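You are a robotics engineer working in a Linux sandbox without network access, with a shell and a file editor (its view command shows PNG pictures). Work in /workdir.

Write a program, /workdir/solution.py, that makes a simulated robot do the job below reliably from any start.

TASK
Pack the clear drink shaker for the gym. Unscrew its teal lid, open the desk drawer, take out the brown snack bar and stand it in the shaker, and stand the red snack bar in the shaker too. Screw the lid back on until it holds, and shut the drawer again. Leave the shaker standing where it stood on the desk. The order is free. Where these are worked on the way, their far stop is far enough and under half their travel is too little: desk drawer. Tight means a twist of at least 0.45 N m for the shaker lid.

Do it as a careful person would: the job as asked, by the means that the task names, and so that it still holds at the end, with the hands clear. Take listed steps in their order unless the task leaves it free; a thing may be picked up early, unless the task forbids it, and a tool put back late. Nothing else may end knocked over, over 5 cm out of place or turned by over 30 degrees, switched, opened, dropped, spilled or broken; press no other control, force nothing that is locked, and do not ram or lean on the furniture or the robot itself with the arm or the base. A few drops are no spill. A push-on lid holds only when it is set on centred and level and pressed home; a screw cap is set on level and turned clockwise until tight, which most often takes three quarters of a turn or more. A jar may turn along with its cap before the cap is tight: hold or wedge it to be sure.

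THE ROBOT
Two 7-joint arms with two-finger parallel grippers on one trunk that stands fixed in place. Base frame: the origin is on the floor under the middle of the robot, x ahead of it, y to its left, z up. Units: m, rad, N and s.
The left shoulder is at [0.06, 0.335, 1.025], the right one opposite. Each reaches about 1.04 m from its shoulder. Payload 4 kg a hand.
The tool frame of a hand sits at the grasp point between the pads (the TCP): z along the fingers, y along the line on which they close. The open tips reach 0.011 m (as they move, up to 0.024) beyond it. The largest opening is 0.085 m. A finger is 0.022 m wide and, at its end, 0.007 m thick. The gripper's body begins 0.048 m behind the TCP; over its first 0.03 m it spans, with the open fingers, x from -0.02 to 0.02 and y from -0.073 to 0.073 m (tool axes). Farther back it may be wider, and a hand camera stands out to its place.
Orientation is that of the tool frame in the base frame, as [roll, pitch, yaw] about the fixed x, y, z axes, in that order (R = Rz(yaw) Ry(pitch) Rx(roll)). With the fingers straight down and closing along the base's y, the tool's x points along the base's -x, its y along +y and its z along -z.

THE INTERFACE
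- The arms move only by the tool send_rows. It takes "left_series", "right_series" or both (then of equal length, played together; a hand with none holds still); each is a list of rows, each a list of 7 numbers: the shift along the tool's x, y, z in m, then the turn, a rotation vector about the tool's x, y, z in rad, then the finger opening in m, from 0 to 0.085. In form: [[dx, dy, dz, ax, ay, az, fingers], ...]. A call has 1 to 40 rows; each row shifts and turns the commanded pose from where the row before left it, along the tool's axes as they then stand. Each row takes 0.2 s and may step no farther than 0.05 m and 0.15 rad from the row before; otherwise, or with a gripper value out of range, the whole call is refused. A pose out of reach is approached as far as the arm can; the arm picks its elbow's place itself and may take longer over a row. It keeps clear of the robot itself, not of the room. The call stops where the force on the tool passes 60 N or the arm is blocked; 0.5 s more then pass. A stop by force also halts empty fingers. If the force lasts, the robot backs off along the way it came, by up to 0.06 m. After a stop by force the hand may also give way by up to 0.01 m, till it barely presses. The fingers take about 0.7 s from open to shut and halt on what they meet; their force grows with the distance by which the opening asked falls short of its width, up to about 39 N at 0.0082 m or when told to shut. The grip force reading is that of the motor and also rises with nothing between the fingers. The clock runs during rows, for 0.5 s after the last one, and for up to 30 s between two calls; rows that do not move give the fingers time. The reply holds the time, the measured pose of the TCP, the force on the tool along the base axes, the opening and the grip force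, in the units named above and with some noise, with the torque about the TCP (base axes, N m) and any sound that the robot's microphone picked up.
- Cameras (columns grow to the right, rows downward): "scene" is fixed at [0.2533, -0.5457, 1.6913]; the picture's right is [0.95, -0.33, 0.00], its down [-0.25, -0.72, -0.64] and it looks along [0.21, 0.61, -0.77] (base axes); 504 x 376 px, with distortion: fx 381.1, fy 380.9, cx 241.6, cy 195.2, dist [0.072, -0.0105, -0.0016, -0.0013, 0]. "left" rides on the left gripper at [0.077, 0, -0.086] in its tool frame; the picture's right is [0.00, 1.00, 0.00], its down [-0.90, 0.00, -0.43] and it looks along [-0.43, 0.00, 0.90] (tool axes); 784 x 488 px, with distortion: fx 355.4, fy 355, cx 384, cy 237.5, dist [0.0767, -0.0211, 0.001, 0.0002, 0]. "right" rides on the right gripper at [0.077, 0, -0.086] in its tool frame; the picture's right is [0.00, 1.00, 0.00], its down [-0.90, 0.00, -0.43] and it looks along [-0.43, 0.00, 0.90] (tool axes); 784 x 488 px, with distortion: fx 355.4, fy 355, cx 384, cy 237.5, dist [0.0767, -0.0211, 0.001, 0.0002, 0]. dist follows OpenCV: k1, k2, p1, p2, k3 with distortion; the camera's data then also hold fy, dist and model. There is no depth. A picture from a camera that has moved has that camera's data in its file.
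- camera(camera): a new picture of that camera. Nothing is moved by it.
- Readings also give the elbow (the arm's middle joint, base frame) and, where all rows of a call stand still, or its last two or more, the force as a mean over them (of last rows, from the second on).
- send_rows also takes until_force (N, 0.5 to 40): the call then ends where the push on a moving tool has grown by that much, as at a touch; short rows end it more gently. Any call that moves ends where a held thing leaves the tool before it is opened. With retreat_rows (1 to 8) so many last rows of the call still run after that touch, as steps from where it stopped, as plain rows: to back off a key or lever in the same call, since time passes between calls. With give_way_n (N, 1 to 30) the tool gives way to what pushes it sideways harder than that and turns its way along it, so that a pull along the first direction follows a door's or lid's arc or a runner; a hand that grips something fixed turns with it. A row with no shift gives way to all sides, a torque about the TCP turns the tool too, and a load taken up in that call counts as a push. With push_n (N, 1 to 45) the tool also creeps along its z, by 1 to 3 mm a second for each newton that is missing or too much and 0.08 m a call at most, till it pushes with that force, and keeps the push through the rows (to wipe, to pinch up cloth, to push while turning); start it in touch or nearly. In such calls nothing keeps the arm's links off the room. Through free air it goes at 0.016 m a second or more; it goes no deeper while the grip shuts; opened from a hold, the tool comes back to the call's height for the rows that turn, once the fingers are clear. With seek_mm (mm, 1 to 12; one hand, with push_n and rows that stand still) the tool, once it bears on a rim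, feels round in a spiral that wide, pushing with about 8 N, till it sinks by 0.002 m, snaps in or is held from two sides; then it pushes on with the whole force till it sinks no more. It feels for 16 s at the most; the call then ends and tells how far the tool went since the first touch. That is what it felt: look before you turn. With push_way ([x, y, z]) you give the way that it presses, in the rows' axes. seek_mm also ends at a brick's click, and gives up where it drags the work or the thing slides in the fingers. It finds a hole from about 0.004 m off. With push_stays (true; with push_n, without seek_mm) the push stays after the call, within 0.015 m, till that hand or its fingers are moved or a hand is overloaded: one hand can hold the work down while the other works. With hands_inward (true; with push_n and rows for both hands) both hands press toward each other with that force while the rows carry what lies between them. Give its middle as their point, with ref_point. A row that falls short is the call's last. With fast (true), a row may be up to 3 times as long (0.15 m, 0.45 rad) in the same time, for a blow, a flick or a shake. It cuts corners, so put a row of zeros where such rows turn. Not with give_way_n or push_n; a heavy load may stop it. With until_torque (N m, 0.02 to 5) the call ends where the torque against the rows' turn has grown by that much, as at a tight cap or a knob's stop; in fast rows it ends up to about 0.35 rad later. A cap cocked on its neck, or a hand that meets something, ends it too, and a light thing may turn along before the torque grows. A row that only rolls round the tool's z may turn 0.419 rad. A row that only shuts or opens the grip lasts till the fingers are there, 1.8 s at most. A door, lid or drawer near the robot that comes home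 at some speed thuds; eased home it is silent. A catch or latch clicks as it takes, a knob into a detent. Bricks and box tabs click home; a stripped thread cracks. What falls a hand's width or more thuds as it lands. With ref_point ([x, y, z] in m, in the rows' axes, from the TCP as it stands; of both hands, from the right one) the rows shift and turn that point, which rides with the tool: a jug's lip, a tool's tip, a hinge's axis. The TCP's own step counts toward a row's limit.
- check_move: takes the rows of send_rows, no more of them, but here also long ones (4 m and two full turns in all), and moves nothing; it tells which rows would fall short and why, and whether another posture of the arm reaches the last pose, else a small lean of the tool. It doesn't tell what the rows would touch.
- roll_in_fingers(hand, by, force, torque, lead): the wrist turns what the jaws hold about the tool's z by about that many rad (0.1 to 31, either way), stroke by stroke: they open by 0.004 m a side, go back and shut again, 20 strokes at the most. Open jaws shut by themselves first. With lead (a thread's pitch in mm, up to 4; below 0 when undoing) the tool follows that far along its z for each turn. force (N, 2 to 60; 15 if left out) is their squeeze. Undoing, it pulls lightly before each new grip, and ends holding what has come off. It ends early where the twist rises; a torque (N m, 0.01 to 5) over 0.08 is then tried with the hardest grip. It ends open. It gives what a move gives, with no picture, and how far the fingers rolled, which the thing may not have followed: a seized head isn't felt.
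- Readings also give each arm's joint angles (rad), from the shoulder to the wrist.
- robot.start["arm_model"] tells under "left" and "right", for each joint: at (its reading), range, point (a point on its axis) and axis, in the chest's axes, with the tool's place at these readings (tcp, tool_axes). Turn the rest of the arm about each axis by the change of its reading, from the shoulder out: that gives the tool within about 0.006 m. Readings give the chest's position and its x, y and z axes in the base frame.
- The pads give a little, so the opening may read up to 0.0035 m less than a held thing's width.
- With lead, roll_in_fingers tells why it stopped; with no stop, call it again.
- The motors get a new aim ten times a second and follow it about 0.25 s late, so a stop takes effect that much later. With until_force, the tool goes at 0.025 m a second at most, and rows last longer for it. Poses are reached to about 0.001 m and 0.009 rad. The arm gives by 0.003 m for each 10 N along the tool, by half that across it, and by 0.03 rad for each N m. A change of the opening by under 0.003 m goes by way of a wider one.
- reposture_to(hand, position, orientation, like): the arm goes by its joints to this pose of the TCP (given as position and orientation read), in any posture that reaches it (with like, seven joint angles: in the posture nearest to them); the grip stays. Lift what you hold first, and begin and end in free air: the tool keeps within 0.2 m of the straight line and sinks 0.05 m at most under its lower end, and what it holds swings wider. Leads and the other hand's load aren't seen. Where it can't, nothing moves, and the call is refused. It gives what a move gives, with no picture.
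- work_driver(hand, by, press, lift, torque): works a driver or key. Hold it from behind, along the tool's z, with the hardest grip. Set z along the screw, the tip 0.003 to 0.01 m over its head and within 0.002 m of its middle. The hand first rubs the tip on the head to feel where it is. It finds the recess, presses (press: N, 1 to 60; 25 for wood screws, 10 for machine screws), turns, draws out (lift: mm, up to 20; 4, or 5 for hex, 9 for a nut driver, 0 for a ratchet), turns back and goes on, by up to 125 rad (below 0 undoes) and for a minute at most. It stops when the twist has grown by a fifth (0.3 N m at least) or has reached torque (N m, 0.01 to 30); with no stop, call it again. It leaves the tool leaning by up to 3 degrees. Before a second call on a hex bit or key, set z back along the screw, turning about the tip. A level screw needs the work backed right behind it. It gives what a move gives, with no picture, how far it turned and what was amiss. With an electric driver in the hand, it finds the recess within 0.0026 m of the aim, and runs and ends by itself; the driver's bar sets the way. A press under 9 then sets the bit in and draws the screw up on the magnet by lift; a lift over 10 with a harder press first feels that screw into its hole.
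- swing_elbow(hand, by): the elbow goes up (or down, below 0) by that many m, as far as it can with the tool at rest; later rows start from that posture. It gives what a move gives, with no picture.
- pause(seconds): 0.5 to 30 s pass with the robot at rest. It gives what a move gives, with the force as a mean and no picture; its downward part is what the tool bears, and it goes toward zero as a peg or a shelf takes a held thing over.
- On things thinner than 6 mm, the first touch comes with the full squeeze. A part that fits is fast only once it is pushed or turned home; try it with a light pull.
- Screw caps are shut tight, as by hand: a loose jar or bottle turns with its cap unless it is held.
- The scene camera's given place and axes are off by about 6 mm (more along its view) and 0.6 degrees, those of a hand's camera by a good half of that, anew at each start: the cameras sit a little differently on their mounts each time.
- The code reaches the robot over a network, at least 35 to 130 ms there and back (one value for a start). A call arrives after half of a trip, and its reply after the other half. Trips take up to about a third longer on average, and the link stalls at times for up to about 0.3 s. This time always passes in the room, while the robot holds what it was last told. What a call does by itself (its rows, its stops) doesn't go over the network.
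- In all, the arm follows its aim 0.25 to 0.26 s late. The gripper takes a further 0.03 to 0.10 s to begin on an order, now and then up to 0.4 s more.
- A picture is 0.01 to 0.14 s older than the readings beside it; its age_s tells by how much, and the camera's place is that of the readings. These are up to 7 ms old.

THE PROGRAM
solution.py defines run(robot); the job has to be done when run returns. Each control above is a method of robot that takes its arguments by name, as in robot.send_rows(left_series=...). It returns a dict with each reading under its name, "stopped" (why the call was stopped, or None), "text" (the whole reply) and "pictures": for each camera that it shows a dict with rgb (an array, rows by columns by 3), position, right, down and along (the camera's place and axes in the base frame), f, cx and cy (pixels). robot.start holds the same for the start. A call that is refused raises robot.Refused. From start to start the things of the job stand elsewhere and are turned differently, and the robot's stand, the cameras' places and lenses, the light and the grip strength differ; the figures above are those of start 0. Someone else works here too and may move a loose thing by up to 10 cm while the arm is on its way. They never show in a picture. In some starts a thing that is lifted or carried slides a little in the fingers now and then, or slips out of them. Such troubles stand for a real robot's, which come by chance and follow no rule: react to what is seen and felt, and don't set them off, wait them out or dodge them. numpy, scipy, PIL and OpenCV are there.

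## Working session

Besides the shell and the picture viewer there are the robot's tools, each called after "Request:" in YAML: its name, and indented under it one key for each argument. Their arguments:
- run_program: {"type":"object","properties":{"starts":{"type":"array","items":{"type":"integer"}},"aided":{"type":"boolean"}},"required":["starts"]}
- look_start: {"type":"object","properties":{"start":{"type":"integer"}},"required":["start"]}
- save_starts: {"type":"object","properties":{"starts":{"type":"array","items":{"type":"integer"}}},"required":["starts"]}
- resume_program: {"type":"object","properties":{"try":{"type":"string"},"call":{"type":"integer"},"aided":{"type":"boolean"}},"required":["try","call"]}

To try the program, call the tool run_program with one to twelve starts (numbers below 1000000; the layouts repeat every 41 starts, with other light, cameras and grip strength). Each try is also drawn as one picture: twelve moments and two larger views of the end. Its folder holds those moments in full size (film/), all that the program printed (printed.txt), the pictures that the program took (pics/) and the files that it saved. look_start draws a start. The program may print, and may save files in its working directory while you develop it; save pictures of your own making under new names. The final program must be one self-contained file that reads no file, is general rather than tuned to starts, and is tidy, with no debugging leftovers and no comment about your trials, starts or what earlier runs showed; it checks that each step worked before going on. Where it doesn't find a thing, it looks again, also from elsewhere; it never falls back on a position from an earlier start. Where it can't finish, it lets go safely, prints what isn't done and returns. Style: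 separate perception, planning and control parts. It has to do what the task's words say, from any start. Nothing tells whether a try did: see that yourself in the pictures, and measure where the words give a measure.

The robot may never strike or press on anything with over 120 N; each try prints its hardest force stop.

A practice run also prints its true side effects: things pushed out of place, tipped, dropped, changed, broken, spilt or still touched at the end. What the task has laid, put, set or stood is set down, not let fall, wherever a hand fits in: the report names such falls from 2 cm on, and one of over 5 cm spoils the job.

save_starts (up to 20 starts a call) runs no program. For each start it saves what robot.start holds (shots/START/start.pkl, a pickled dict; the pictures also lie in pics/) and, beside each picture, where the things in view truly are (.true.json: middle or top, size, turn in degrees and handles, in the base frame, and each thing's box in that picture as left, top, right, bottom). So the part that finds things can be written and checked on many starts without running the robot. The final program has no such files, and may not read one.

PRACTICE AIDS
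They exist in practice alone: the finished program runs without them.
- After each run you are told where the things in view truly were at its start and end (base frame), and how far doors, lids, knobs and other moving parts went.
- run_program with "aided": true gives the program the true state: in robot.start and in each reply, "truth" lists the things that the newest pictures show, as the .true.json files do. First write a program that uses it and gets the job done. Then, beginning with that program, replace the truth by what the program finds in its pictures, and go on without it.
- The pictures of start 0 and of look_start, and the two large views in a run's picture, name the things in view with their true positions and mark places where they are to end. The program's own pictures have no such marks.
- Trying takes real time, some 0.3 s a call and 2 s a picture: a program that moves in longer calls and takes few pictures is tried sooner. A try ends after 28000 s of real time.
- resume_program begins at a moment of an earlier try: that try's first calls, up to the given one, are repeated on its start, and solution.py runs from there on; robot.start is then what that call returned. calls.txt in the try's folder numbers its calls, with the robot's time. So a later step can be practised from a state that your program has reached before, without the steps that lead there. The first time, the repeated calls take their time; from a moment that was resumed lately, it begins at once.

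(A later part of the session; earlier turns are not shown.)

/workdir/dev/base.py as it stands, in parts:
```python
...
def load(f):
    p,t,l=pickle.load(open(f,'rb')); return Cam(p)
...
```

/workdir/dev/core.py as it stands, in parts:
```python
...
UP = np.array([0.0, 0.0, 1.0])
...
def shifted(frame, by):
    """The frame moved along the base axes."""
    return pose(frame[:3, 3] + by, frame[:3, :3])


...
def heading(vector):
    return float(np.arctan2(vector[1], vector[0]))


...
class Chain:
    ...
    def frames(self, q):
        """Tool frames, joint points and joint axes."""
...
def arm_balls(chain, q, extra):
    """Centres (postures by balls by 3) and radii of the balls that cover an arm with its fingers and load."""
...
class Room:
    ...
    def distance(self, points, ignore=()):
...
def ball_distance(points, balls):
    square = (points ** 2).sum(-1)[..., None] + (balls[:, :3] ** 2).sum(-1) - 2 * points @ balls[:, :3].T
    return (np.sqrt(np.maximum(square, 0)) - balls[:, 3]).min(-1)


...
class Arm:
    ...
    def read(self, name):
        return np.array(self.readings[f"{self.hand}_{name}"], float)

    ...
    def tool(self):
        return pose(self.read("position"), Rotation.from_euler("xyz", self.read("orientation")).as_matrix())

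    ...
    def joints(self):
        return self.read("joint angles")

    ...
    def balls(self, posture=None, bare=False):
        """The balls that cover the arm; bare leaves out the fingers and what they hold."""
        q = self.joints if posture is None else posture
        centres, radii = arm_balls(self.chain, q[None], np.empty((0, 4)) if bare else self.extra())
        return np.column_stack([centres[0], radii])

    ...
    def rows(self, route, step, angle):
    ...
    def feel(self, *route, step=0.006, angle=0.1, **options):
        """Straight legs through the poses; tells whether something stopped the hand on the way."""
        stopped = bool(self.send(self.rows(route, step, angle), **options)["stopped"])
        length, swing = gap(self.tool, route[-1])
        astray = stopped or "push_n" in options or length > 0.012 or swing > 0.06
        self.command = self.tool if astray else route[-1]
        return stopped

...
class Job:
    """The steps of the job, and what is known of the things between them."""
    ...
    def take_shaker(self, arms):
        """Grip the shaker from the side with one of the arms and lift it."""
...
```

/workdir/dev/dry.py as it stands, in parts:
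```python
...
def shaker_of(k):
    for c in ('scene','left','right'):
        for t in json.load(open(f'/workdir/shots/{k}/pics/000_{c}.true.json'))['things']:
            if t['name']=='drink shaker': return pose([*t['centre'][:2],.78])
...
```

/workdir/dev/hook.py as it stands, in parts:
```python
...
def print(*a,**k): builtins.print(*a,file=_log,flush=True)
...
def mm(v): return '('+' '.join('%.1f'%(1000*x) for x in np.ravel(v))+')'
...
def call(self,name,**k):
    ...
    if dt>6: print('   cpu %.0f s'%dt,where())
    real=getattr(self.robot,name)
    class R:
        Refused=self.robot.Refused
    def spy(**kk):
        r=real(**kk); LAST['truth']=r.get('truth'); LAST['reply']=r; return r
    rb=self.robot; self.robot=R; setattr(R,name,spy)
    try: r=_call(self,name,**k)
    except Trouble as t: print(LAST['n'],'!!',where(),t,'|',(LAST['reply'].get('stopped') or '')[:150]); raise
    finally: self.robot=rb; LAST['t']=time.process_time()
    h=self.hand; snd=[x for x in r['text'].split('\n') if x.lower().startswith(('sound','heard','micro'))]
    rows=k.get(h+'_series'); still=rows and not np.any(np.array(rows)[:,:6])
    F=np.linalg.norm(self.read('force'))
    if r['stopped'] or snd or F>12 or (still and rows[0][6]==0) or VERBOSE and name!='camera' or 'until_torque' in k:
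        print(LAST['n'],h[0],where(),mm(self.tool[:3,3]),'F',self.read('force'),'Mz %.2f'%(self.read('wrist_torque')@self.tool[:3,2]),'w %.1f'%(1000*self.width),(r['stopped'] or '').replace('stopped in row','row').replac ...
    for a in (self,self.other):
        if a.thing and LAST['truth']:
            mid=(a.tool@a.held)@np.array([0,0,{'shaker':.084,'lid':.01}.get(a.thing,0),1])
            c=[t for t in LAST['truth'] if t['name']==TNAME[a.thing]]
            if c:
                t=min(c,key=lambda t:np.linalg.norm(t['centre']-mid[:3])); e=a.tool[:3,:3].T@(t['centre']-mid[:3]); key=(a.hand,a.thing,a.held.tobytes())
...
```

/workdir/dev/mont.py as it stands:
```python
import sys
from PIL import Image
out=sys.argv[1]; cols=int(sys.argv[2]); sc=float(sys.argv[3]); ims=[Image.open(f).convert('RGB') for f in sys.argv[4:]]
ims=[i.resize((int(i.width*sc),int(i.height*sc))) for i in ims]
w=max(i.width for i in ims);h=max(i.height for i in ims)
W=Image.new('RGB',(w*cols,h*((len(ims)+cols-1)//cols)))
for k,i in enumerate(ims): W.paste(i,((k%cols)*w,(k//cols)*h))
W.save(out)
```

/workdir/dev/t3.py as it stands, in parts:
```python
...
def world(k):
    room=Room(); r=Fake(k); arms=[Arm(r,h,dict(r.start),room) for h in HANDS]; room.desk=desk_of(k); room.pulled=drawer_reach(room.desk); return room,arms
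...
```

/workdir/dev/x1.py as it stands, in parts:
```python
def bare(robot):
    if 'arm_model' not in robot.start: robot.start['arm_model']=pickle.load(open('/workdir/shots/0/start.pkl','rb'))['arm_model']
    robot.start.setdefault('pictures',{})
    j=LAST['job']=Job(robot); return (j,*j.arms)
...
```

Request:
run_program:
  starts: [1,2,4,6,7,8,11,12,15,16,17,20]
  aided: true

```text
start 1: the program ran to its end; ended at 753 s after 352 calls; force stops 0; side effects: shaker/cap on the floor; picture: runs/018_start1/film.png
truly, at the start (base frame, m): drink shaker middle [0.995, -0.027, 0.864], turned -72.0 degrees; desk drawer middle [0.895, -0.241, 0.661], slid to 0.0 (shut 0.0, open 0.3); snack bar middle [0.859, -0.173, 0.79], turned 100.0 degrees
truly, at the end (base frame, m): desk drawer middle [0.595, -0.241, 0.661], slid to 0.3 (shut 0.0, open 0.3)
truly, parts that move: desk drawer slides from 0 (shut) to 300 (open) mm: 0 at the start, 0 to 300 on the way, 300 at the end; laptop lid turns from 0 (shut) to 125 (open) degrees: -0 at the start, -0 to -0 on the way, -0 at the end

start 2: the program ran to its end; ended at 729 s after 348 calls; force stops 0; side effects: none; picture: runs/018_start2/film.png
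truly, at the start (base frame, m): drink shaker middle [0.813, 0.327, 0.864], turned -10.0 degrees; desk drawer middle [0.845, 0.009, 0.661], slid to 0.0 (shut 0.0, open 0.3); snack bar middle [0.917, -0.014, 0.79], turned -68.0 degrees
truly, at the end (base frame, m): drink shaker middle [0.819, 0.324, 0.864], turned -11.0 degrees; desk drawer middle [0.845, 0.009, 0.661], slid to 0.0 (shut 0.0, open 0.3); snack bar middle [0.837, 0.329, 0.846], turned 80.0 degrees; snack bar middle [0.82, 0.31, 0.845], turned 89.0 degrees
truly, parts that move: desk drawer slides from 0 (shut) to 300 (open) mm: 0 at the start, 0 to 300 on the way, 0 at the end; laptop lid turns from 0 (shut) to 125 (open) degrees: -0 at the start, -0 to -0 on the way, -0 at the end

start 4: the program ran to its end; ended at 740 s after 357 calls; force stops 0; side effects: none; picture: runs/018_start4/film.png
truly, at the start (base frame, m): drink shaker middle [0.74, 0.103, 0.864], turned -136.0 degrees; desk drawer middle [0.803, 0.179, 0.661], slid to 0.0 (shut 0.0, open 0.3); snack bar middle [0.716, 0.271, 0.79], turned 51.0 degrees; shaker lid middle [0.74, 0.103, 0.941], turned -136.0 degrees
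truly, at the end (base frame, m): drink shaker middle [0.744, 0.104, 0.864], turned -138.0 degrees; desk drawer middle [0.803, 0.179, 0.661], slid to -0.0 (shut 0.0, open 0.3); snack bar middle [0.727, 0.108, 0.846], turned -76.0 degrees; snack bar middle [0.744, 0.092, 0.844], turned 111.0 degrees
truly, parts that move: desk drawer slides from 0 (shut) to 300 (open) mm: 0 at the start, 0 to 300 on the way, -0 at the end; laptop lid turns from 0 (shut) to 125 (open) degrees: -0 at the start, -0 to -0 on the way, -0 at the end

start 6: the program ran to its end; ended at 731 s after 351 calls; force stops 0; side effects: none; picture: runs/018_start6/film.png
truly, at the start (base frame, m): drink shaker middle [0.798, 0.286, 0.864], turned -83.0 degrees; desk drawer middle [0.845, 0.009, 0.661], slid to 0.0 (shut 0.0, open 0.3); snack bar middle [0.761, -0.206, 0.79], turned -151.0 degrees
truly, at the end (base frame, m): drink shaker middle [0.799, 0.284, 0.864], turned -91.0 degrees; desk drawer middle [0.845, 0.009, 0.661], slid to 0.0 (shut 0.0, open 0.3); snack bar middle [0.792, 0.27, 0.845], turned 116.0 degrees; snack bar middle [0.795, 0.294, 0.844], turned 104.0 degrees
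truly, parts that move: desk drawer slides from 0 (shut) to 300 (open) mm: 0 at the start, 0 to 300 on the way, 0 at the end; laptop lid turns from 0 (shut) to 125 (open) degrees: -0 at the start, -0 to -0 on the way, -0 at the end

start 7: the program ran to its end; ended at 303 s after 158 calls; force stops 0; side effects: none; picture: runs/018_start7/film.png
truly, at the start (base frame, m): drink shaker middle [0.903, 0.156, 0.864], turned -94.0 degrees; desk drawer middle [0.845, 0.109, 0.661], slid to 0.0 (shut 0.0, open 0.3); snack bar middle [0.773, 0.177, 0.79], turned -118.0 degrees
truly, at the end (base frame, m): drink shaker middle [0.905, 0.157, 0.864], turned -95.0 degrees; desk drawer middle [0.545, 0.109, 0.661], slid to 0.3 (shut 0.0, open 0.3); snack bar middle [0.683, -0.064, 0.656], turned 150.0 degrees; snack bar middle [0.744, -0.31, 0.79], turned -178.0 degrees
truly, parts that move: desk drawer slides from 0 (shut) to 300 (open) mm: 0 at the start, 0 to 300 on the way, 300 at the end; laptop lid turns from 0 (shut) to 125 (open) degrees: -0 at the start, -0 to -0 on the way, -0 at the end

start 8: the program ran to its end; ended at 807 s after 384 calls; force stops 0; side effects: none; picture: runs/018_start8/film.png
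truly, at the start (base frame, m): drink shaker middle [0.909, 0.359, 0.864], turned -136.0 degrees; desk drawer middle [0.895, 0.059, 0.661], slid to 0.0 (shut 0.0, open 0.3); snack bar middle [0.867, -0.041, 0.79], turned 12.0 degrees
truly, at the end (base frame, m): drink shaker middle [0.914, 0.356, 0.864], turned -135.0 degrees; desk drawer middle [0.895, 0.059, 0.661], slid to 0.0 (shut 0.0, open 0.3); snack bar middle [0.896, 0.347, 0.846], turned -62.0 degrees; snack bar middle [0.918, 0.331, 0.846], turned 99.0 degrees
truly, parts that move: desk drawer slides from 0 (shut) to 300 (open) mm: 0 at the start, 0 to 300 on the way, 0 at the end; laptop lid turns from 0 (shut) to 125 (open) degrees: -0 at the start, -0 to -0 on the way, -0 at the end

start 11: the program ran to its end; ended at 745 s after 361 calls; force stops 0; side effects: none; picture: runs/018_start11/film.png
truly, at the start (base frame, m): drink shaker middle [0.816, 0.173, 0.864], turned 174.0 degrees; desk drawer middle [0.732, 0.109, 0.661], slid to 0.0 (shut 0.0, open 0.3); snack bar middle [0.82, -0.085, 0.79], turned -63.0 degrees
truly, at the end (base frame, m): drink shaker middle [0.815, 0.167, 0.864], turned 173.0 degrees; desk drawer middle [0.732, 0.109, 0.661], slid to -0.0 (shut 0.0, open 0.3); snack bar middle [0.806, 0.179, 0.845], turned 72.0 degrees; snack bar middle [0.812, 0.157, 0.843], turned 89.0 degrees
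truly, parts that move: desk drawer slides from 0 (shut) to 300 (open) mm: 0 at the start, 0 to 300 on the way, -0 at the end; laptop lid turns from 0 (shut) to 125 (open) degrees: -0 at the start, -0 to -0 on the way, -0 at the end

start 12: the program ran to its end; ended at 805 s after 379 calls; force stops 0; side effects: none; picture: runs/018_start12/film.png
truly, at the start (base frame, m): drink shaker middle [0.832, 0.164, 0.864], turned -39.0 degrees; desk drawer middle [0.845, 0.109, 0.661], slid to 0.0 (shut 0.0, open 0.3); snack bar middle [0.793, -0.144, 0.79], turned -88.0 degrees
truly, at the end (base frame, m): drink shaker middle [0.834, 0.162, 0.864], turned -43.0 degrees; desk drawer middle [0.845, 0.109, 0.661], slid to 0.0 (shut 0.0, open 0.3); snack bar middle [0.828, 0.148, 0.845], turned 121.0 degrees; snack bar middle [0.829, 0.172, 0.843], turned 107.0 degrees
truly, parts that move: desk drawer slides from 0 (shut) to 300 (open) mm: 0 at the start, 0 to 300 on the way, 0 at the end; laptop lid turns from 0 (shut) to 125 (open) degrees: -0 at the start, -0 to -0 on the way, -0 at the end

start 15: the program ran to its end; ended at 877 s after 440 calls; force stops 0; side effects: none; picture: runs/018_start15/film.png
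truly, at the start (base frame, m): drink shaker middle [0.875, 0.159, 0.864], turned -61.0 degrees; desk drawer middle [0.895, 0.059, 0.661], slid to 0.0 (shut 0.0, open 0.3); snack bar middle [0.858, -0.026, 0.79], turned -129.0 degrees
truly, at the end (base frame, m): drink shaker middle [0.875, 0.156, 0.864], turned -58.0 degrees; desk drawer middle [0.895, 0.059, 0.661], slid to 0.0 (shut 0.0, open 0.3); snack bar middle [0.882, 0.145, 0.845], turned -59.0 degrees; snack bar middle [0.872, 0.164, 0.844], turned 122.0 degrees
truly, parts that move: desk drawer slides from 0 (shut) to 300 (open) mm: 0 at the start, 0 to 300 on the way, 0 at the end; laptop lid turns from 0 (shut) to 125 (open) degrees: -0 at the start, -0 to -0 on the way, -0 at the end

start 16: the program ran to its end; ended at 844 s after 410 calls; force stops 0; side effects: none; picture: runs/018_start16/film.png
truly, at the start (base frame, m): drink shaker middle [0.912, 0.161, 0.864], turned -164.0 degrees; desk drawer middle [0.803, 0.25, 0.661], slid to 0.0 (shut 0.0, open 0.3); snack bar middle [0.822, 0.399, 0.79], turned -162.0 degrees
truly, at the end (base frame, m): drink shaker middle [0.913, 0.159, 0.864], turned -167.0 degrees; desk drawer middle [0.803, 0.25, 0.661], slid to 0.0 (shut 0.0, open 0.3); snack bar middle [0.93, 0.161, 0.846], turned -108.0 degrees; snack bar middle [0.912, 0.147, 0.845], turned -118.0 degrees
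truly, parts that move: desk drawer slides from 0 (shut) to 300 (open) mm: 0 at the start, 0 to 300 on the way, 0 at the end; laptop lid turns from 0 (shut) to 125 (open) degrees: -0 at the start, -0 to -0 on the way, -0 at the end

start 17: the program ran to its end; ended at 842 s after 423 calls; force stops 0; side effects: none; picture: runs/018_start17/film.png
truly, at the start (base frame, m): drink shaker middle [0.755, 0.189, 0.864], turned -94.0 degrees; desk drawer middle [0.845, 0.109, 0.661], slid to 0.0 (shut 0.0, open 0.3); snack bar middle [0.951, 0.122, 0.79], turned 158.0 degrees
truly, at the end (base frame, m): drink shaker middle [0.754, 0.186, 0.864], turned -94.0 degrees; desk drawer middle [0.845, 0.109, 0.661], slid to 0.0 (shut 0.0, open 0.3); snack bar middle [0.735, 0.19, 0.846], turned -115.0 degrees; snack bar middle [0.753, 0.207, 0.847], turned -90.0 degrees
truly, parts that move: desk drawer slides from 0 (shut) to 300 (open) mm: 0 at the start, 0 to 300 on the way, 0 at the end; laptop lid turns from 0 (shut) to 125 (open) degrees: -0 at the start, -0 to -0 on the way, -0 at the end

start 20: the program ran to its end; ended at 427 s after 200 calls; force stops 0; side effects: none; picture: runs/018_start20/film.png
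truly, at the start (base frame, m): drink shaker middle [0.506, 0.764, 0.864], turned 84.0 degrees; desk drawer middle [0.591, 0.603, 0.661], slid to 0.0 (shut 0.0, open 0.3); snack bar middle [0.7, 0.697, 0.79], turned 133.0 degrees
truly, at the end (base frame, m): drink shaker middle [0.506, 0.765, 0.864], turned 83.0 degrees; desk drawer middle [0.428, 0.441, 0.661], slid to 0.2301 (shut 0.0, open 0.3); snack bar middle [0.572, 0.394, 0.656], turned 135.0 degrees; snack bar middle [0.506, 0.767, 0.841], turned -82.0 degrees
truly, parts that move: desk drawer slides from 0 (shut) to 300 (open) mm: 0 at the start, 0 to 230.1 on the way, 230.1 at the end; laptop lid turns from 0 (shut) to 125 (open) degrees: -0 at the start, -0 to -0 on the way, -0 at the end
```

```bash
cd /workdir && dev/sm 018 170 | sed "s/, ('notebook[^)]*)//; s/('notebook[^)]*), //"
```

```text
## 018_start1
DRAWER 0.301 [('snack bar', [0.171, -0.056], 37), ('pen', [0.078, -0.139], 10)]
116    MOVED snack bar (13.0 0.0 1.0) since 115 l send_rows pack/take_bar hand at 0.05
Trouble: the left hand fell short of its goal.
Trouble in letting go: the left hand fell short of its goal.
Trouble: the lid is not to be seen.
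Trouble: the lid is not to be seen.
## 018_start11
DRAWER 0.3 [('snack bar', [0.129, -0.11], -193), ('pen', [-0.045, -0.139], 10)]
110 !! take_bar/lift_bar the red bar left the left hand | stopped in row 4 (left hand): the held thing left the tool; the commanded pose is now the measured one
Trouble: the red bar left the left hand.
111    MOVED snack bar (-3.0 6.0 0.0) since 109 l reposture_to let_go/park hand at 0.20
172    SLID l shaker (-0.5 0.2 -2.5) tilt 0 pack/return_shaker F [-0.3 -0.4 -0.8] [-0.2  0.1  0.3]
All done.
## 018_start12
DRAWER 0.3 [('snack bar', [0.149, -0.037], -90), ('pen', [0.125, -0.139], 10)]
106    MOVED snack bar (6.0 -3.0 0.0) since 105 r send_rows pack/take_bar hand at 0.03
145    SLID r shaker (-2.9 0.2 -2.1) tilt 58 pack/present F [ 0.1  0.  -1.8] [-0.3 -0.9 -0.3]
212 !! lift_bar/withdraw the brown bar left the right hand | stopped in row 2 (right hand): the held thing left the tool; the commanded pose is now the measured one
Trouble: the brown bar left the right hand.
345    SLID r shaker (-2.8 0.3 0.2) tilt 3 cap/return_shaker F [ 0.2 -0.6  0.2] [-0.2  0.2 -0.6]
All done.
## 018_start15
DRAWER 0.301 [('snack bar', [-0.025, -0.023], 25), ('pen', [0.096, -0.139], 10)]
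60    SLID l shaker (-2.5 0.7 -0.7) tilt 2 uncap/present F [-0.8  0.4 -0.9] [0.7 0.2 0.4]
84    SLID l shaker (-9.5 0.4 -2.6) tilt 2 let_go/return_shaker F [ 0.1  0.7 -1.8] [-0.9 -0.8 -0.4]
183 !! pack/hand_over reposture_to was refused: it found no way there; nothing moved | 
Trouble: reposture_to was refused: it found no way there; nothing moved.
188    SLID l brown bar (0.3 0.1 -2.8) tilt 27 let_go/put_down F [-0.8 -0.6 -0.1] [ 0.5 -0.2 -0.5]
222 !! lift_bar/withdraw the brown bar left the left hand | 
Trouble: the brown bar left the left hand.
250    MOVED snack bar (5.0 8.0 0.0) since 249 l send_rows take_bar/close_in hand at 0.09
251    MOVED snack bar (7.0 12.0 0.0) since 250 l camera take_bar/close_in hand at 0.10
252    MOVED snack bar (14.0 23.0 0.0) since 251 l send_rows take_bar/close_in hand at 0.10
253    MOVED snack bar (7.0 -6.0 0.0) since 252 l send_rows pack/take_bar hand at 0.05
254    MOVED snack bar (5.0 -14.0 1.0) since 253 l send_rows pack/take_bar hand at 0.06
259    SLID l brown bar (23.6 -0.6 9.5) tilt 48 pack/hand_over F [-0.1 -0.1 -0.2] [ 0.1 -0.4  0.2]
265    SLID l brown bar (25.1 -0.2 6.8) tilt 50 pack/hand_over F [ 0.7  0.7 -1.8] [-1.3 -0.9  0.4]
306    SLID r brown bar (-2.6 -1.5 0.0) tilt 45 pack/hand_over F [-0.8 -3.5 -0.3] [-0.7  3.8 -0.4]
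371    SLID r lid (-2.2 -0.4 -1.1) tilt 1 put_lid_on/present F [ 0.2 -0.2 -0.2] [-0.5 -0.1 -3.7]
All done.
## 018_start16
DRAWER 0.3 [('snack bar', [0.152, -0.039], 68), ('pen', [0.151, -0.139], 10)]
112 !! pack/hand_over reposture_to was refused: it found no way there; nothing moved | 
Trouble: reposture_to was refused: it found no way there; nothing moved.
135 !! pack/hand_over reposture_to was refused: it found no way there; nothing moved | 
Trouble: reposture_to was refused: it found no way there; nothing moved.
148    MOVED snack bar (-2.0 -50.0 0.0) since 147 l send_rows take_bar/close_in hand at 0.10
149    MOVED snack bar (0.0 -6.0 0.0) since 148 l camera take_bar/close_in hand at 0.10
150    MOVED snack bar (-1.0 -37.0 0.0) since 149 l send_rows pack/take_bar hand at 0.17
All done.
## 018_start17
DRAWER 0.301 [('snack bar', [0.008, -0.034], 91), ('pen', [-0.011, -0.179], 10)]
107    MOVED snack bar (3.0 9.0 0.0) since 106 l send_rows pack/take_bar hand at 0.03
137 !! pack/take_shaker reposture_to was refused: it found no way there; nothing moved | 
Trouble: reposture_to was refused: it found no way there; nothing moved.
244 !! pack/hand_over reposture_to was refused: it found no way there; nothing moved | 
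Trouble: reposture_to was refused: it found no way there; nothing moved.
All done.
## 018_start2
DRAWER 0.3 [('snack bar', [-0.081, -0.074], -101), ('pen', [0.054, -0.139], 10)]
123    MOVED snack bar (7.0 3.0 1.0) since 122 l send_rows pack/take_bar hand at 0.04
All done.
## 018_start20
DRAWER 0.231 [('snack bar', [0.073, -0.134], 90), ('pen', [-0.042, -0.139], 10)]
177 !! take_bar/drag_bar reposture_to was refused: it found no way there; nothing moved | 
Trouble: reposture_to was refused: it found no way there; nothing moved.
189 !! take_bar/drag_bar reposture_to was refused: it found no way there; nothing moved | 
Trouble: reposture_to was refused: it found no way there; nothing moved.
199 !! take_bar/drag_bar reposture_to was refused: it found no way there; nothing moved | 
Trouble: reposture_to was refused: it found no way there; nothing moved.
## 018_start4
DRAWER 0.3 [('snack bar', [-0.036, -0.233], -52), ('pen', [0.055, -0.139], 10)]
All done.
## 018_start6
DRAWER 0.3 [('snack bar', [0.004, -0.041], -4), ('pen', [0.039, -0.139], 10)]
90    SLID l lid (-1.3 0.1 -4.0) tilt 1 let_go/put_down F [ 0.6 -0.2  0. ] [-0.7  0.4  0.8]
129    SLID l red bar (-3.6 1.0 1.6) tilt 62 pack/park F [ 0.7  0.2 -0.6] [ 0.  -0.3  0. ]
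198    SLID l brown bar (-3.1 1.1 1.2) tilt 90 pack/take_shaker F [-0.8 -0.6 -0.9] [ 0.  -0.2  0.7]
250    SLID l shaker (-6.1 0.2 -2.5) tilt 4 put_lid_on/present F [ 0.5  0.  -2.4] [0.4 0.  0.4]
289    SLID l shaker (-9.3 0.1 -3.0) tilt 4 cap/screw_tight F [ 0.1  0.5 -2.3] [-0.6  0.1  0.5]
All done.
## 018_start7
DRAWER 0.301 [('snack bar', [0.143, -0.173], 150), ('pen', [-0.01, -0.216], 10)]
109 !! pack/hand_over reposture_to was refused: it found no way there; nothing moved | 
Trouble: reposture_to was refused: it found no way there; nothing moved.
131 !! pack/hand_over reposture_to was refused: it found no way there; nothing moved | 
Trouble: reposture_to was refused: it found no way there; nothing moved.
152 !! pack/hand_over reposture_to was refused: it found no way there; nothing moved | 
Trouble: reposture_to was refused: it found no way there; nothing moved.
## 018_start8
DRAWER 0.301 [('snack bar', [0.166, -0.065], 125), ('pen', [-0.01, -0.091], 10)]
115 !! pack/hand_over reposture_to was refused: it found no way there; nothing moved | 
Trouble: reposture_to was refused: it found no way there; nothing moved.
All done.
```

```bash
cd /workdir && sed -n '/== cap/,$p' runs/018_start1/log.txt | cut -c1-150; for s in 7:109 8:115 16:112 17:137 17:244 15:183 20:177; do n=${s#*:}; echo $s $(sed -n "$((n-3)),$((n))p" runs/018_start${s%:*}/calls.txt | tr '\n' '|'); done; ls runs/018_start1/film
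```

```text
== cap call 272 t 594.3
283 r take_lid/grip_lid (790.5 -421.0 803.5) F [-0.9  0.3 -0.5] Mz -0.00 w 74.8 
284    held r lid (-0.0 0.4 0.2) tilt 0 put_lid_on/take_lid F [-0.1 -0.4  0.6] [ 0.   0.  -0.2]
298 l put_lid_on/take_shaker (995.2 -27.5 855.3) F [ 0.1  0.2 -0.8] Mz -0.02 w 80.2 
299 l put_lid_on/take_shaker (991.5 -26.5 862.1) F [-0.2  0.  -1.4] Mz -0.02 w 80.2 row 6 (left): the arm was blocked; the commanded pose is now the m
299    held l shaker (0.2 -0.0 -0.6) tilt 2 put_lid_on/take_shaker F [-0.2  0.  -1.4] [ 0.  -1.4  0.1]
Trouble: the left hand fell short of its goal.
300 l let_go/return_shaker (991.3 -25.6 863.8) F [-0.4  1.4 -0.5] Mz -0.00 w 80.2 row 3 (left): the arm was blocked; the commanded pose is now the mea
Trouble in letting go: the left hand fell short of its goal.
304 r put_lid_on/take_lid (399.9 -499.9 1129.9) F [-0.5  0.1  0.1] Mz 0.01 w 85.4  heard: thud, thud
Trouble: the lid is not to be seen.
326 l let_go/return_shaker (997.0 -27.9 855.7) F [-0.4  0.6  0.4] Mz 0.05 w 79.9 row 14 (left): F
Trouble: the lid is not to be seen.
7:109 106 209.8 s send_rows|107 211.0 s send_rows|108 213.9 s reposture_to|109 217.0 s reposture_to|
8:115 112 227.6 s send_rows|113 228.8 s send_rows|114 233.0 s reposture_to|115 237.3 s reposture_to|
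16:112 109 222.7 s send_rows|110 225.2 s reposture_to|111 228.4 s reposture_to|112 231.6 s reposture_to|
17:137 134 258.2 s reposture_to|135 260.0 s send_rows|136 263.1 s reposture_to|137 266.2 s reposture_to|
17:244 241 471.1 s reposture_to|242 473.4 s reposture_to|243 478.1 s reposture_to|244 481.7 s send_rows|
15:183 180 364.6 s send_rows|181 367.5 s reposture_to|182 370.6 s reposture_to|183 372.6 s reposture_to|
20:177 174 367.2 s send_rows|175 369.5 s reposture_to|176 372.7 s reposture_to|177 375.4 s reposture_to|
00_0s.png
01_20s.png
02_60s.png
03_88s.png
04_131s.png
05_186s.png
06_261s.png
07_364s.png
08_504s.png
09_594s.png
10_671s.png
11_753s.png
```

```bash
cd /workdir && python - <<'E'
import pickle,glob,sys
sys.path.insert(0,'dev')
from t3 import *
room,arms=world(1)
for f in sorted(glob.glob('runs/018_start1/v*take_shaker.pkl')):
    d=pickle.load(open(f,'rb')); a=arms[0 if 'left' in f else 1]; T=d['tool']; w=T[:3,3]-a.chain.hand*T[:3,2]
    print(f[16:40],T[:3,3].round(3),'az',np.degrees(heading(T[:3,2])).round(),'span',np.linalg.norm(w-a.chain.shoulder).round(3),'elbow',d['own'][-5,:3].round(3),'dist to other',(ball_distance(d['own'][:,:3],d['other'])-d['own'][:,3]).min().round(3))
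print(a.chain.upper+a.chain.fore)
E
python dev/mont.py pics/m.png 2 1.2 runs/018_start1/film/09_594s.png runs/018_start1/film/10_671s.png; sed -n 297,304p runs/018_start1/calls.txt | tr '\n' '|'; ls runs/018_start1/v29*png
```

```text
v061_left_uncap-take_sha [ 0.994 -0.027  0.856] az -21.0 span 0.707 elbow [0.454 0.184 1.033] dist to other 0.548
v155_left_pack-take_shak [ 0.995 -0.029  0.855] az -21.0 span 0.709 elbow [0.436 0.141 1.02 ] dist to other 0.519
v253_left_pack-take_shak [ 0.995 -0.028  0.854] az -21.0 span 0.709 elbow [0.455 0.184 1.03 ] dist to other 0.5
v297_left_put_lid_on-tak [ 0.995 -0.028  0.855] az -21.0 span 0.709 elbow [0.455 0.185 1.031] dist to other 0.501
0.7351403294876668
297 644.2 s camera|298 646.0 s send_rows|299 648.3 s send_rows|300 650.1 s send_rows|301 653.8 s reposture_to|302 656.5 s reposture_to|303 659.1 s reposture_to|304 660.3 s send_rows|runs/018_start1/v292_left_take_shaker-close_in.png
runs/018_start1/v294_left_take_shaker-close_in.png
runs/018_start1/v297_left_put_lid_on-take_shaker.png
```

```bash
cd /workdir && cat > dev/x2.py <<'E'
def run(robot):
    j,L,R=bare(robot); L.opening=R.opening=0.
    print(L.joints,R.joints); T=L.tool
    for k in range(5):
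        L.feel(shifted(L.command,.008*UP),step=.008); print(L.joints,mm(L.tool[:3,3]-T[:3,3]),L.read('force'),L.read('elbow'),[x for x in L.readings['text'].split('\n') if not x.startswith(('left_','right_','chest','clock'))])
E
./build stub x1 x2
```

```text
(no output)
```

Request:
resume_program:
  try: "018_start1"
  call: 298

```text
start 1: the program ran to its end; ended at 650 s after 5 calls; force stops 0; side effects: shaker is still touched; shaker/cap is still touched; picture: runs/019_start1/film.png
truly, at the start (base frame, m): drink shaker middle [0.995, -0.027, 0.864], turned -72.0 degrees; desk drawer middle [0.895, -0.241, 0.661], slid to 0.0 (shut 0.0, open 0.3); snack bar middle [0.859, -0.173, 0.79], turned 100.0 degrees
truly, at the end (base frame, m): drink shaker middle [0.993, -0.025, 0.871], turned -73.0 degrees; desk drawer middle [0.595, -0.241, 0.661], slid to 0.3 (shut 0.0, open 0.3); snack bar middle [0.989, -0.033, 0.852], turned -114.0 degrees; shaker lid middle [0.402, -0.498, 1.117], turned -79.0 degrees; laptop charger cord middle [1.248, -0.295, 0.795]; laptop lid middle [1.206, -0.393, 0.795], turned to -0.0 degrees (shut 0.0, open 125.0); laptop middle [1.206, -0.393, 0.786], turned 0.0 degrees
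truly, parts that move: desk drawer slides from 0 (shut) to 300 (open) mm: 0 at the start, 0 to 300 on the way, 300 at the end; laptop lid turns from 0 (shut) to 125 (open) degrees: -0 at the start, -0 to -0 on the way, -0 at the end
```

```bash
cd /workdir && cut -c1-330 runs/019_start1/log.txt
```

```text
[ 0.367  1.559  0.016  0.539  0.002 -0.475 -0.016] [ 0.613  0.307  1.89   1.749  2.339 -1.602 -1.367]
[ 0.367  1.548  0.014  0.552  0.002 -0.471 -0.016] (-0.6 -0.1 1.8) [-0.2  0.1 -1.4] [0.4526 0.1875 1.0336] ["left joints allow a turn about the tool's z of: [6.283, -5.934]"]
[ 0.365  1.539  0.014  0.565  0.003 -0.468 -0.016] (-1.5 0.4 2.4) [ 0.   0.6 -2.7] [0.4543 0.1839 1.0364] ["left joints allow a turn about the tool's z of: [6.283, -5.934]"]
[ 0.367  1.529  0.014  0.585  0.003 -0.468 -0.016] (-3.2 1.1 0.9) [ 0.3  0.2 -1.6] [0.4546 0.1848 1.0411] ["left joints allow a turn about the tool's z of: [6.283, -5.934]"]
4 l  (993.0 -25.5 863.2) F [ 0.   0.6 -0.8] Mz -0.03 w 80.4 row 2 (left): the arm was blocked; the commanded pose is now the measu
[ 0.365  1.515  0.012  0.597  0.005 -0.464 -0.017] (-2.8 1.6 7.4) [ 0.   0.6 -0.8] [0.4532 0.1852 1.0502] ["left joints allow a turn about the tool's z of: [6.283, -5.934]", 'stops so far: 1', 'stopped in row 2 (left hand): the arm was blocked; the commanded pose is now the measured one']
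[ 0.363  1.501  0.01   0.616  0.007 -0.456 -0.017] (-4.3 2.6 7.2) [-1.1 -0.3 -0.6] [0.4521 0.1874 1.0559] ["left joints allow a turn about the tool's z of: [6.283, -5.934]", 'stops so far: 1']
```

```bash
cd /workdir && python - <<'E'
h=open('dev/hook.py').read()
h=h.replace("""    except Trouble as t: print(""","""    except Trouble as t:
        if 'like' in k:
            q=self.joints+np.linspace(0,1,9)[:,None]*(np.array(k['like'])-self.joints); c,r=arm_balls(self.chain,q,np.empty((0,4))); tips=self.chain.frames(q)[0][:,:3,3]
            print('   !! from',self.hand,self.joints.round(2),'to',np.round(k['like'],2),'other %.3f'%(ball_distance(c,self.other.balls(bare=True))-r).min(),'room %.3f'%(self.room.distance(c)-r).min(),'z',tips[[0,4,8],2].round(2),'xy',tips[8,:2].round(2))
        print(""")
open('dev/hook.py','w').write(h)
E
cat > dev/x3.py <<'E'
Job.shut_drawer=Job.cap=lambda s:None
_pack=Job.pack
def pack(s,name):
    try: _pack(s,name)
    except Trouble: raise SystemExit
Job.pack=pack
E
./build stub x3; sed -i 's/cut -c1-${2:-190}/cut -c1-${2:-190}/' dev/sm; python - <<'E'
import sys; sys.path.insert(0,'/workdir/dev')
from dry import *
print(sorted([(round(min(np.linalg.norm(shaker_of(k)[:2,3]-[.06,s*.335]) for s in (1,-1)),2),k) for k in range(40)])[-8:])
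E
```

```text
[(np.float64(0.85), 35), (np.float64(0.85), 39), (np.float64(0.86), 7), (np.float64(0.87), 16), (np.float64(0.91), 27), (np.float64(0.92), 14), (np.float64(0.93), 33), (np.float64(0.98), 1)]
```

Request:
run_program:
  starts: [7,16,17,20]
  aided: true

```text
start 7: the program ran to its end; ended at 218 s after 107 calls; force stops 0; side effects: none; picture: runs/020_start7/film.png
truly, at the start (base frame, m): drink shaker middle [0.903, 0.156, 0.864], turned -94.0 degrees; desk drawer middle [0.845, 0.109, 0.661], slid to 0.0 (shut 0.0, open 0.3); snack bar middle [0.773, 0.177, 0.79], turned -118.0 degrees
truly, at the end (base frame, m): drink shaker middle [0.905, 0.156, 0.864], turned -95.0 degrees; desk drawer middle [0.545, 0.109, 0.661], slid to 0.3 (shut 0.0, open 0.3); snack bar middle [0.683, -0.064, 0.656], turned 150.0 degrees; snack bar middle [0.771, 0.172, 0.79], turned -117.0 degrees; shaker lid middle [0.74, 0.411, 0.79], turned -85.0 degrees; notebook middle [0.55, 0.25, 0.652], turned 90.0 degrees; pen middle [0.53, -0.107, 0.651], turned 10.0 degrees; laptop lid middle [1.156, -0.043, 0.795], turned to -0.0 degrees (shut 0.0, open 125.0)
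truly, parts that move: desk drawer slides from 0 (shut) to 300 (open) mm: 0 at the start, 0 to 300 on the way, 300 at the end; laptop lid turns from 0 (shut) to 125 (open) degrees: -0 at the start, -0 to -0 on the way, -0 at the end

start 16: the program ran to its end; ended at 545 s after 256 calls; force stops 0; side effects: none; picture: runs/020_start16/film.png
truly, at the start (base frame, m): drink shaker middle [0.912, 0.161, 0.864], turned -164.0 degrees; desk drawer middle [0.803, 0.25, 0.661], slid to 0.0 (shut 0.0, open 0.3); snack bar middle [0.822, 0.399, 0.79], turned -162.0 degrees
truly, at the end (base frame, m): drink shaker middle [0.914, 0.162, 0.864], turned -163.0 degrees; desk drawer middle [0.591, 0.038, 0.661], slid to 0.3 (shut 0.0, open 0.3); snack bar middle [0.922, 0.174, 0.845], turned -98.0 degrees; snack bar middle [0.912, 0.153, 0.844], turned -106.0 degrees; shaker lid middle [0.519, 0.389, 0.79], turned 35.0 degrees
truly, parts that move: desk drawer slides from 0 (shut) to 300 (open) mm: 0 at the start, 0 to 300 on the way, 300 at the end; laptop lid turns from 0 (shut) to 125 (open) degrees: -0 at the start, -0 to -0 on the way, -0 at the end

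start 17: the program ran to its end; ended at 277 s after 137 calls; force stops 0; side effects: snack bar is still touched; picture: runs/020_start17/film.png
truly, at the start (base frame, m): drink shaker middle [0.755, 0.189, 0.864], turned -94.0 degrees; desk drawer middle [0.845, 0.109, 0.661], slid to 0.0 (shut 0.0, open 0.3); snack bar middle [0.951, 0.122, 0.79], turned 158.0 degrees
truly, at the end (base frame, m): drink shaker middle [0.757, 0.189, 0.864], turned -94.0 degrees; desk drawer middle [0.545, 0.109, 0.661], slid to 0.3 (shut 0.0, open 0.3); snack bar middle [0.549, 0.075, 0.656], turned 91.0 degrees; snack bar middle [0.429, -0.484, 1.069], turned 26.0 degrees; shaker lid middle [0.744, 0.41, 0.79], turned -62.0 degrees
truly, parts that move: desk drawer slides from 0 (shut) to 300 (open) mm: 0 at the start, 0 to 300 on the way, 300 at the end; laptop lid turns from 0 (shut) to 125 (open) degrees: -0 at the start, -0 to -0 on the way, -0 at the end

start 20: the program ran to its end; ended at 381 s after 177 calls; force stops 0; side effects: none; picture: runs/020_start20/film.png
truly, at the start (base frame, m): drink shaker middle [0.506, 0.764, 0.864], turned 84.0 degrees; desk drawer middle [0.591, 0.603, 0.661], slid to 0.0 (shut 0.0, open 0.3); snack bar middle [0.7, 0.697, 0.79], turned 133.0 degrees
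truly, at the end (base frame, m): drink shaker middle [0.509, 0.765, 0.864], turned 83.0 degrees; desk drawer middle [0.428, 0.441, 0.661], slid to 0.2299 (shut 0.0, open 0.3); snack bar middle [0.572, 0.394, 0.656], turned 135.0 degrees; snack bar middle [0.51, 0.765, 0.839], turned -72.0 degrees
truly, parts that move: desk drawer slides from 0 (shut) to 300 (open) mm: 0 at the start, 0 to 229.9 on the way, 229.9 at the end; laptop lid turns from 0 (shut) to 125 (open) degrees: -0 at the start, -0 to -0 on the way, -0 at the end
```

```bash
cd /workdir && dev/sm 020 220 | grep -E '!!|##'
```

```text
## 020_start16
## 020_start17
   !! from left [ 0.63  0.43  1.33  1.86  1.53 -1.52 -1.02] to [ 0.7   0.65  0.94  1.97  0.66 -1.57 -0.7 ] other 0.441 room 0.056 z [1.17 1.2  1.2 ] xy [0.67 0.08]
137 !! pack/take_shaker reposture_to was refused: it found no way there; nothing moved | 
## 020_start20
   !! from left [ 0.64  0.35  0.96  1.9   1.13 -1.38 -0.92] to [ 0.58  0.52  0.64  1.98  0.27 -1.17 -0.54] other 0.552 room 0.061 z [1.26 1.27 1.23] xy [0.74 0.17]
177 !! take_bar/drag_bar reposture_to was refused: it found no way there; nothing moved | 
## 020_start7
107 !! lift_bar/withdraw the red bar left the left hand | 
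```

```bash
cd /workdir && cat > dev/x2.py <<'E'
def run(robot):
    j,L,R=bare(robot); q0=L.joints; print(q0); g=np.array([0.7,0.65,0.94,1.97,0.66,-1.57,-0.7])
    def go(q,like=True):
        T=L.chain.frames(q[None])[0][0]
        try:
            r=robot.reposture_to(hand='left',position=T[:3,3].tolist(),orientation=Rotation.from_matrix(T[:3,:3]).as_euler('xyz').tolist(),**({'like':q.tolist()} if like else {})); L.readings.update(r); print('ok',q,L.joints,r['clock']); return True
        except robot.Refused as e: print('no',q,e)
    T=L.chain.frames(g[None])[0][0]; print(L.tool,T)
    L.command=L.tool; print(robot.check_move(left_series=L.rows([T],.04,.14))['text'][:600])
    for s in (1,.75,.5,.25,1.3,1.6,2):
        if go(q0+s*(g-q0)): go(q0)
    go(g,False)
E
./build stub x1 x2
```

```text
(no output)
```

Request:
resume_program:
  try: "020_start17"
  call: 136

```text
start 17: the program ran to its end; ended at 286 s after 12 calls; force stops 0; side effects: snack bar is still touched; picture: runs/021_start17/film.png
truly, at the start (base frame, m): drink shaker middle [0.755, 0.189, 0.864], turned -94.0 degrees; desk drawer middle [0.845, 0.109, 0.661], slid to 0.0 (shut 0.0, open 0.3); snack bar middle [0.951, 0.122, 0.79], turned 158.0 degrees
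truly, at the end (base frame, m): drink shaker middle [0.757, 0.189, 0.864], turned -94.0 degrees; desk drawer middle [0.545, 0.109, 0.661], slid to 0.3 (shut 0.0, open 0.3); snack bar middle [0.549, 0.075, 0.656], turned 91.0 degrees; snack bar middle [0.429, -0.485, 1.07], turned 26.0 degrees; shaker lid middle [0.743, 0.41, 0.79], turned -62.0 degrees
truly, parts that move: desk drawer slides from 0 (shut) to 300 (open) mm: 0 at the start, 0 to 300 on the way, 300 at the end; laptop lid turns from 0 (shut) to 125 (open) degrees: -0 at the start, -0 to -0 on the way, -0 at the end
```

```bash
cd /workdir && cut -c1-400 runs/021_start17/log.txt; tail -3 runs/020_start17/calls.txt
```

```text
[ 0.623  0.428  1.33   1.859  1.534 -1.515 -1.025]
[[ 0.1334 -0.765   0.6301  0.605 ]
 [-0.4015 -0.623  -0.6713  0.2422]
 [ 0.9061 -0.1634 -0.3902  1.1704]
 [ 0.      0.      0.      1.    ]] [[-0.2349 -0.6985  0.6759  0.6712]
 [ 0.0086 -0.6968 -0.7172  0.0806]
 [ 0.972  -0.1627  0.1697  1.2048]
 [ 0.      0.      0.      1.    ]]
every row is in reach
no [ 0.7   0.65  0.94  1.97  0.66 -1.57 -0.7 ] it found no way there; nothing moved
ok [ 0.6807  0.5945  1.0375  1.9423  0.8785 -1.5562 -0.7812] [ 0.641  0.564  0.96   1.943  0.899 -1.513 -0.747] 276.2
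ok [ 0.623  0.428  1.33   1.859  1.534 -1.515 -1.025] [ 0.583  0.384  1.241  1.861  1.562 -1.45  -1.021] 278.9
ok [ 0.6615  0.539   1.135   1.9145  1.097  -1.5425 -0.8625] [ 0.611  0.496  1.035  1.911  1.127 -1.478 -0.834] 280.9
ok [ 0.623  0.428  1.33   1.859  1.534 -1.515 -1.025] [ 0.576  0.389  1.239  1.855  1.562 -1.461 -1.021] 282.9
ok [ 0.6422  0.4835  1.2325  1.8867  1.3155 -1.5288 -0.9437] [ 0.595  0.445  1.14   1.881  1.346 -1.471 -0.93 ] 284.3
ok [ 0.623  0.428  1.33   1.859  1.534 -1.515 -1.025] [ 0.576  0.389  1.239  1.857  1.56  -1.461 -1.019] 285.7
no [ 0.7231  0.7166  0.823   2.0033  0.3978 -1.5865 -0.6025] it found no way there; nothing moved
no [ 0.7462  0.7832  0.706   2.0366  0.1356 -1.603  -0.505 ] it found no way there; nothing moved
no [ 0.777  0.872  0.55   2.081 -0.214 -1.625 -0.375] it found no way there; nothing moved
no [ 0.7   0.65  0.94  1.97  0.66 -1.57 -0.7 ] it found no way there; nothing moved
134 271.4 s reposture_to
135 273.6 s send_rows
136 276.7 s reposture_to
```

```bash
cd /workdir && python - <<'E'
import sys; sys.path.insert(0,'/workdir/dev')
from t3 import *
room,arms=world(20); c=arms[0].chain
print(c.frames(np.array([[0.64,0.35,0.96,1.9,1.13,-1.38,-0.92],[0.58,0.52,0.64,1.98,0.27,-1.17,-0.54],[0.6807,0.5945,1.0375,1.9423,0.8785,-1.5562,-0.7812]]))[0][:,:3,2].round(2))
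E
python dev/mont.py pics/m.png 4 0.5 runs/018_start15/v0{05,06,07}*.png runs/018_start15/v*view_from.png runs/018_start15/v*close_in.png; ls runs/018_start15/v*png | wc -l
```

```text
[[ 0.63 -0.78  0.  ]
 [ 0.92 -0.33  0.22]
 [ 0.65 -0.76  0.05]]
45Traceback (most recent call last):
  File "/workdir/dev/mont.py", line 3, in <module>
    out=sys.argv[1]; cols=int(sys.argv[2]); sc=float(sys.argv[3]); ims=[Image.open(f).convert('RGB') for f in sys.argv[4:]]
                                                                        ~~~~~~~~~~^^^
    fp = builtins.open(filename, "rb")
FileNotFoundError: [Errno 2] No such file or directory: 'runs/018_start15/v005*.png'
```

View /workdir/pics/m.png

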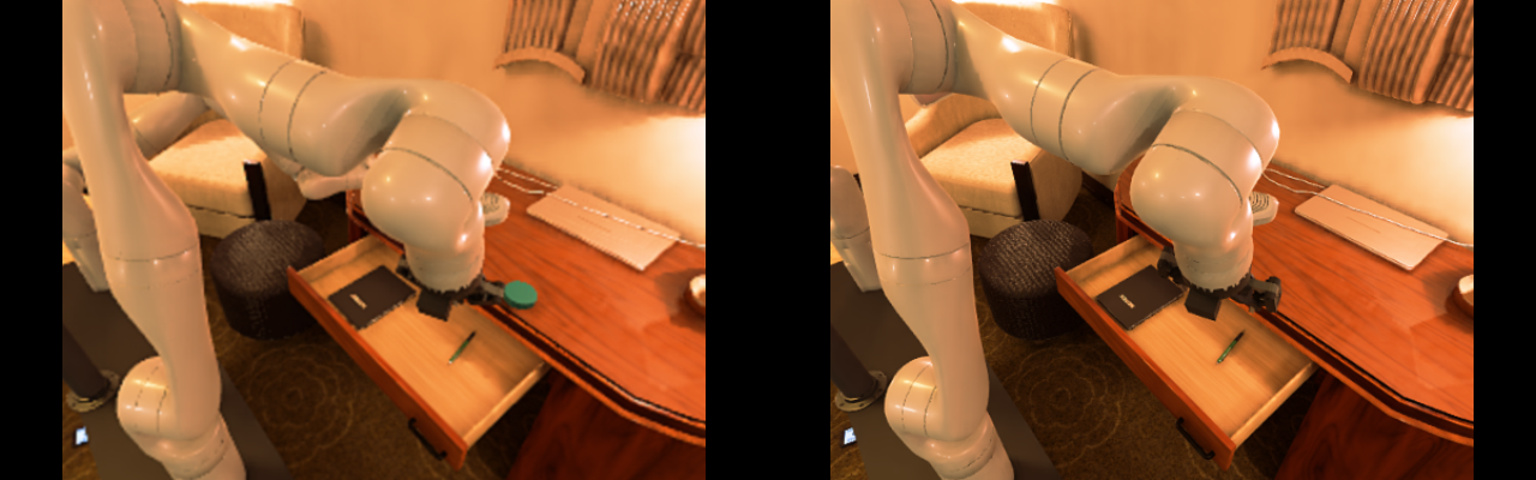

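```bash
cd /workdir && python dev/mont.py pics/m.png 4 0.5 $(ls runs/018_start16/v*survey-overview.png) $(ls runs/018_start16/v*view_from.png | head -3) $(ls runs/018_start16/v*take_shaker*.png | head -5) $(ls runs/018_start16/v*take_bar*.png | tail -2) $(ls runs/018_start16/v*take_lid*.png | head -1)  $(ls runs/018_start8/v*take_bar*.png | tail -1) $(ls runs/018_start12/v*take_bar*.png | tail -1)
```

```text
(no output)
```

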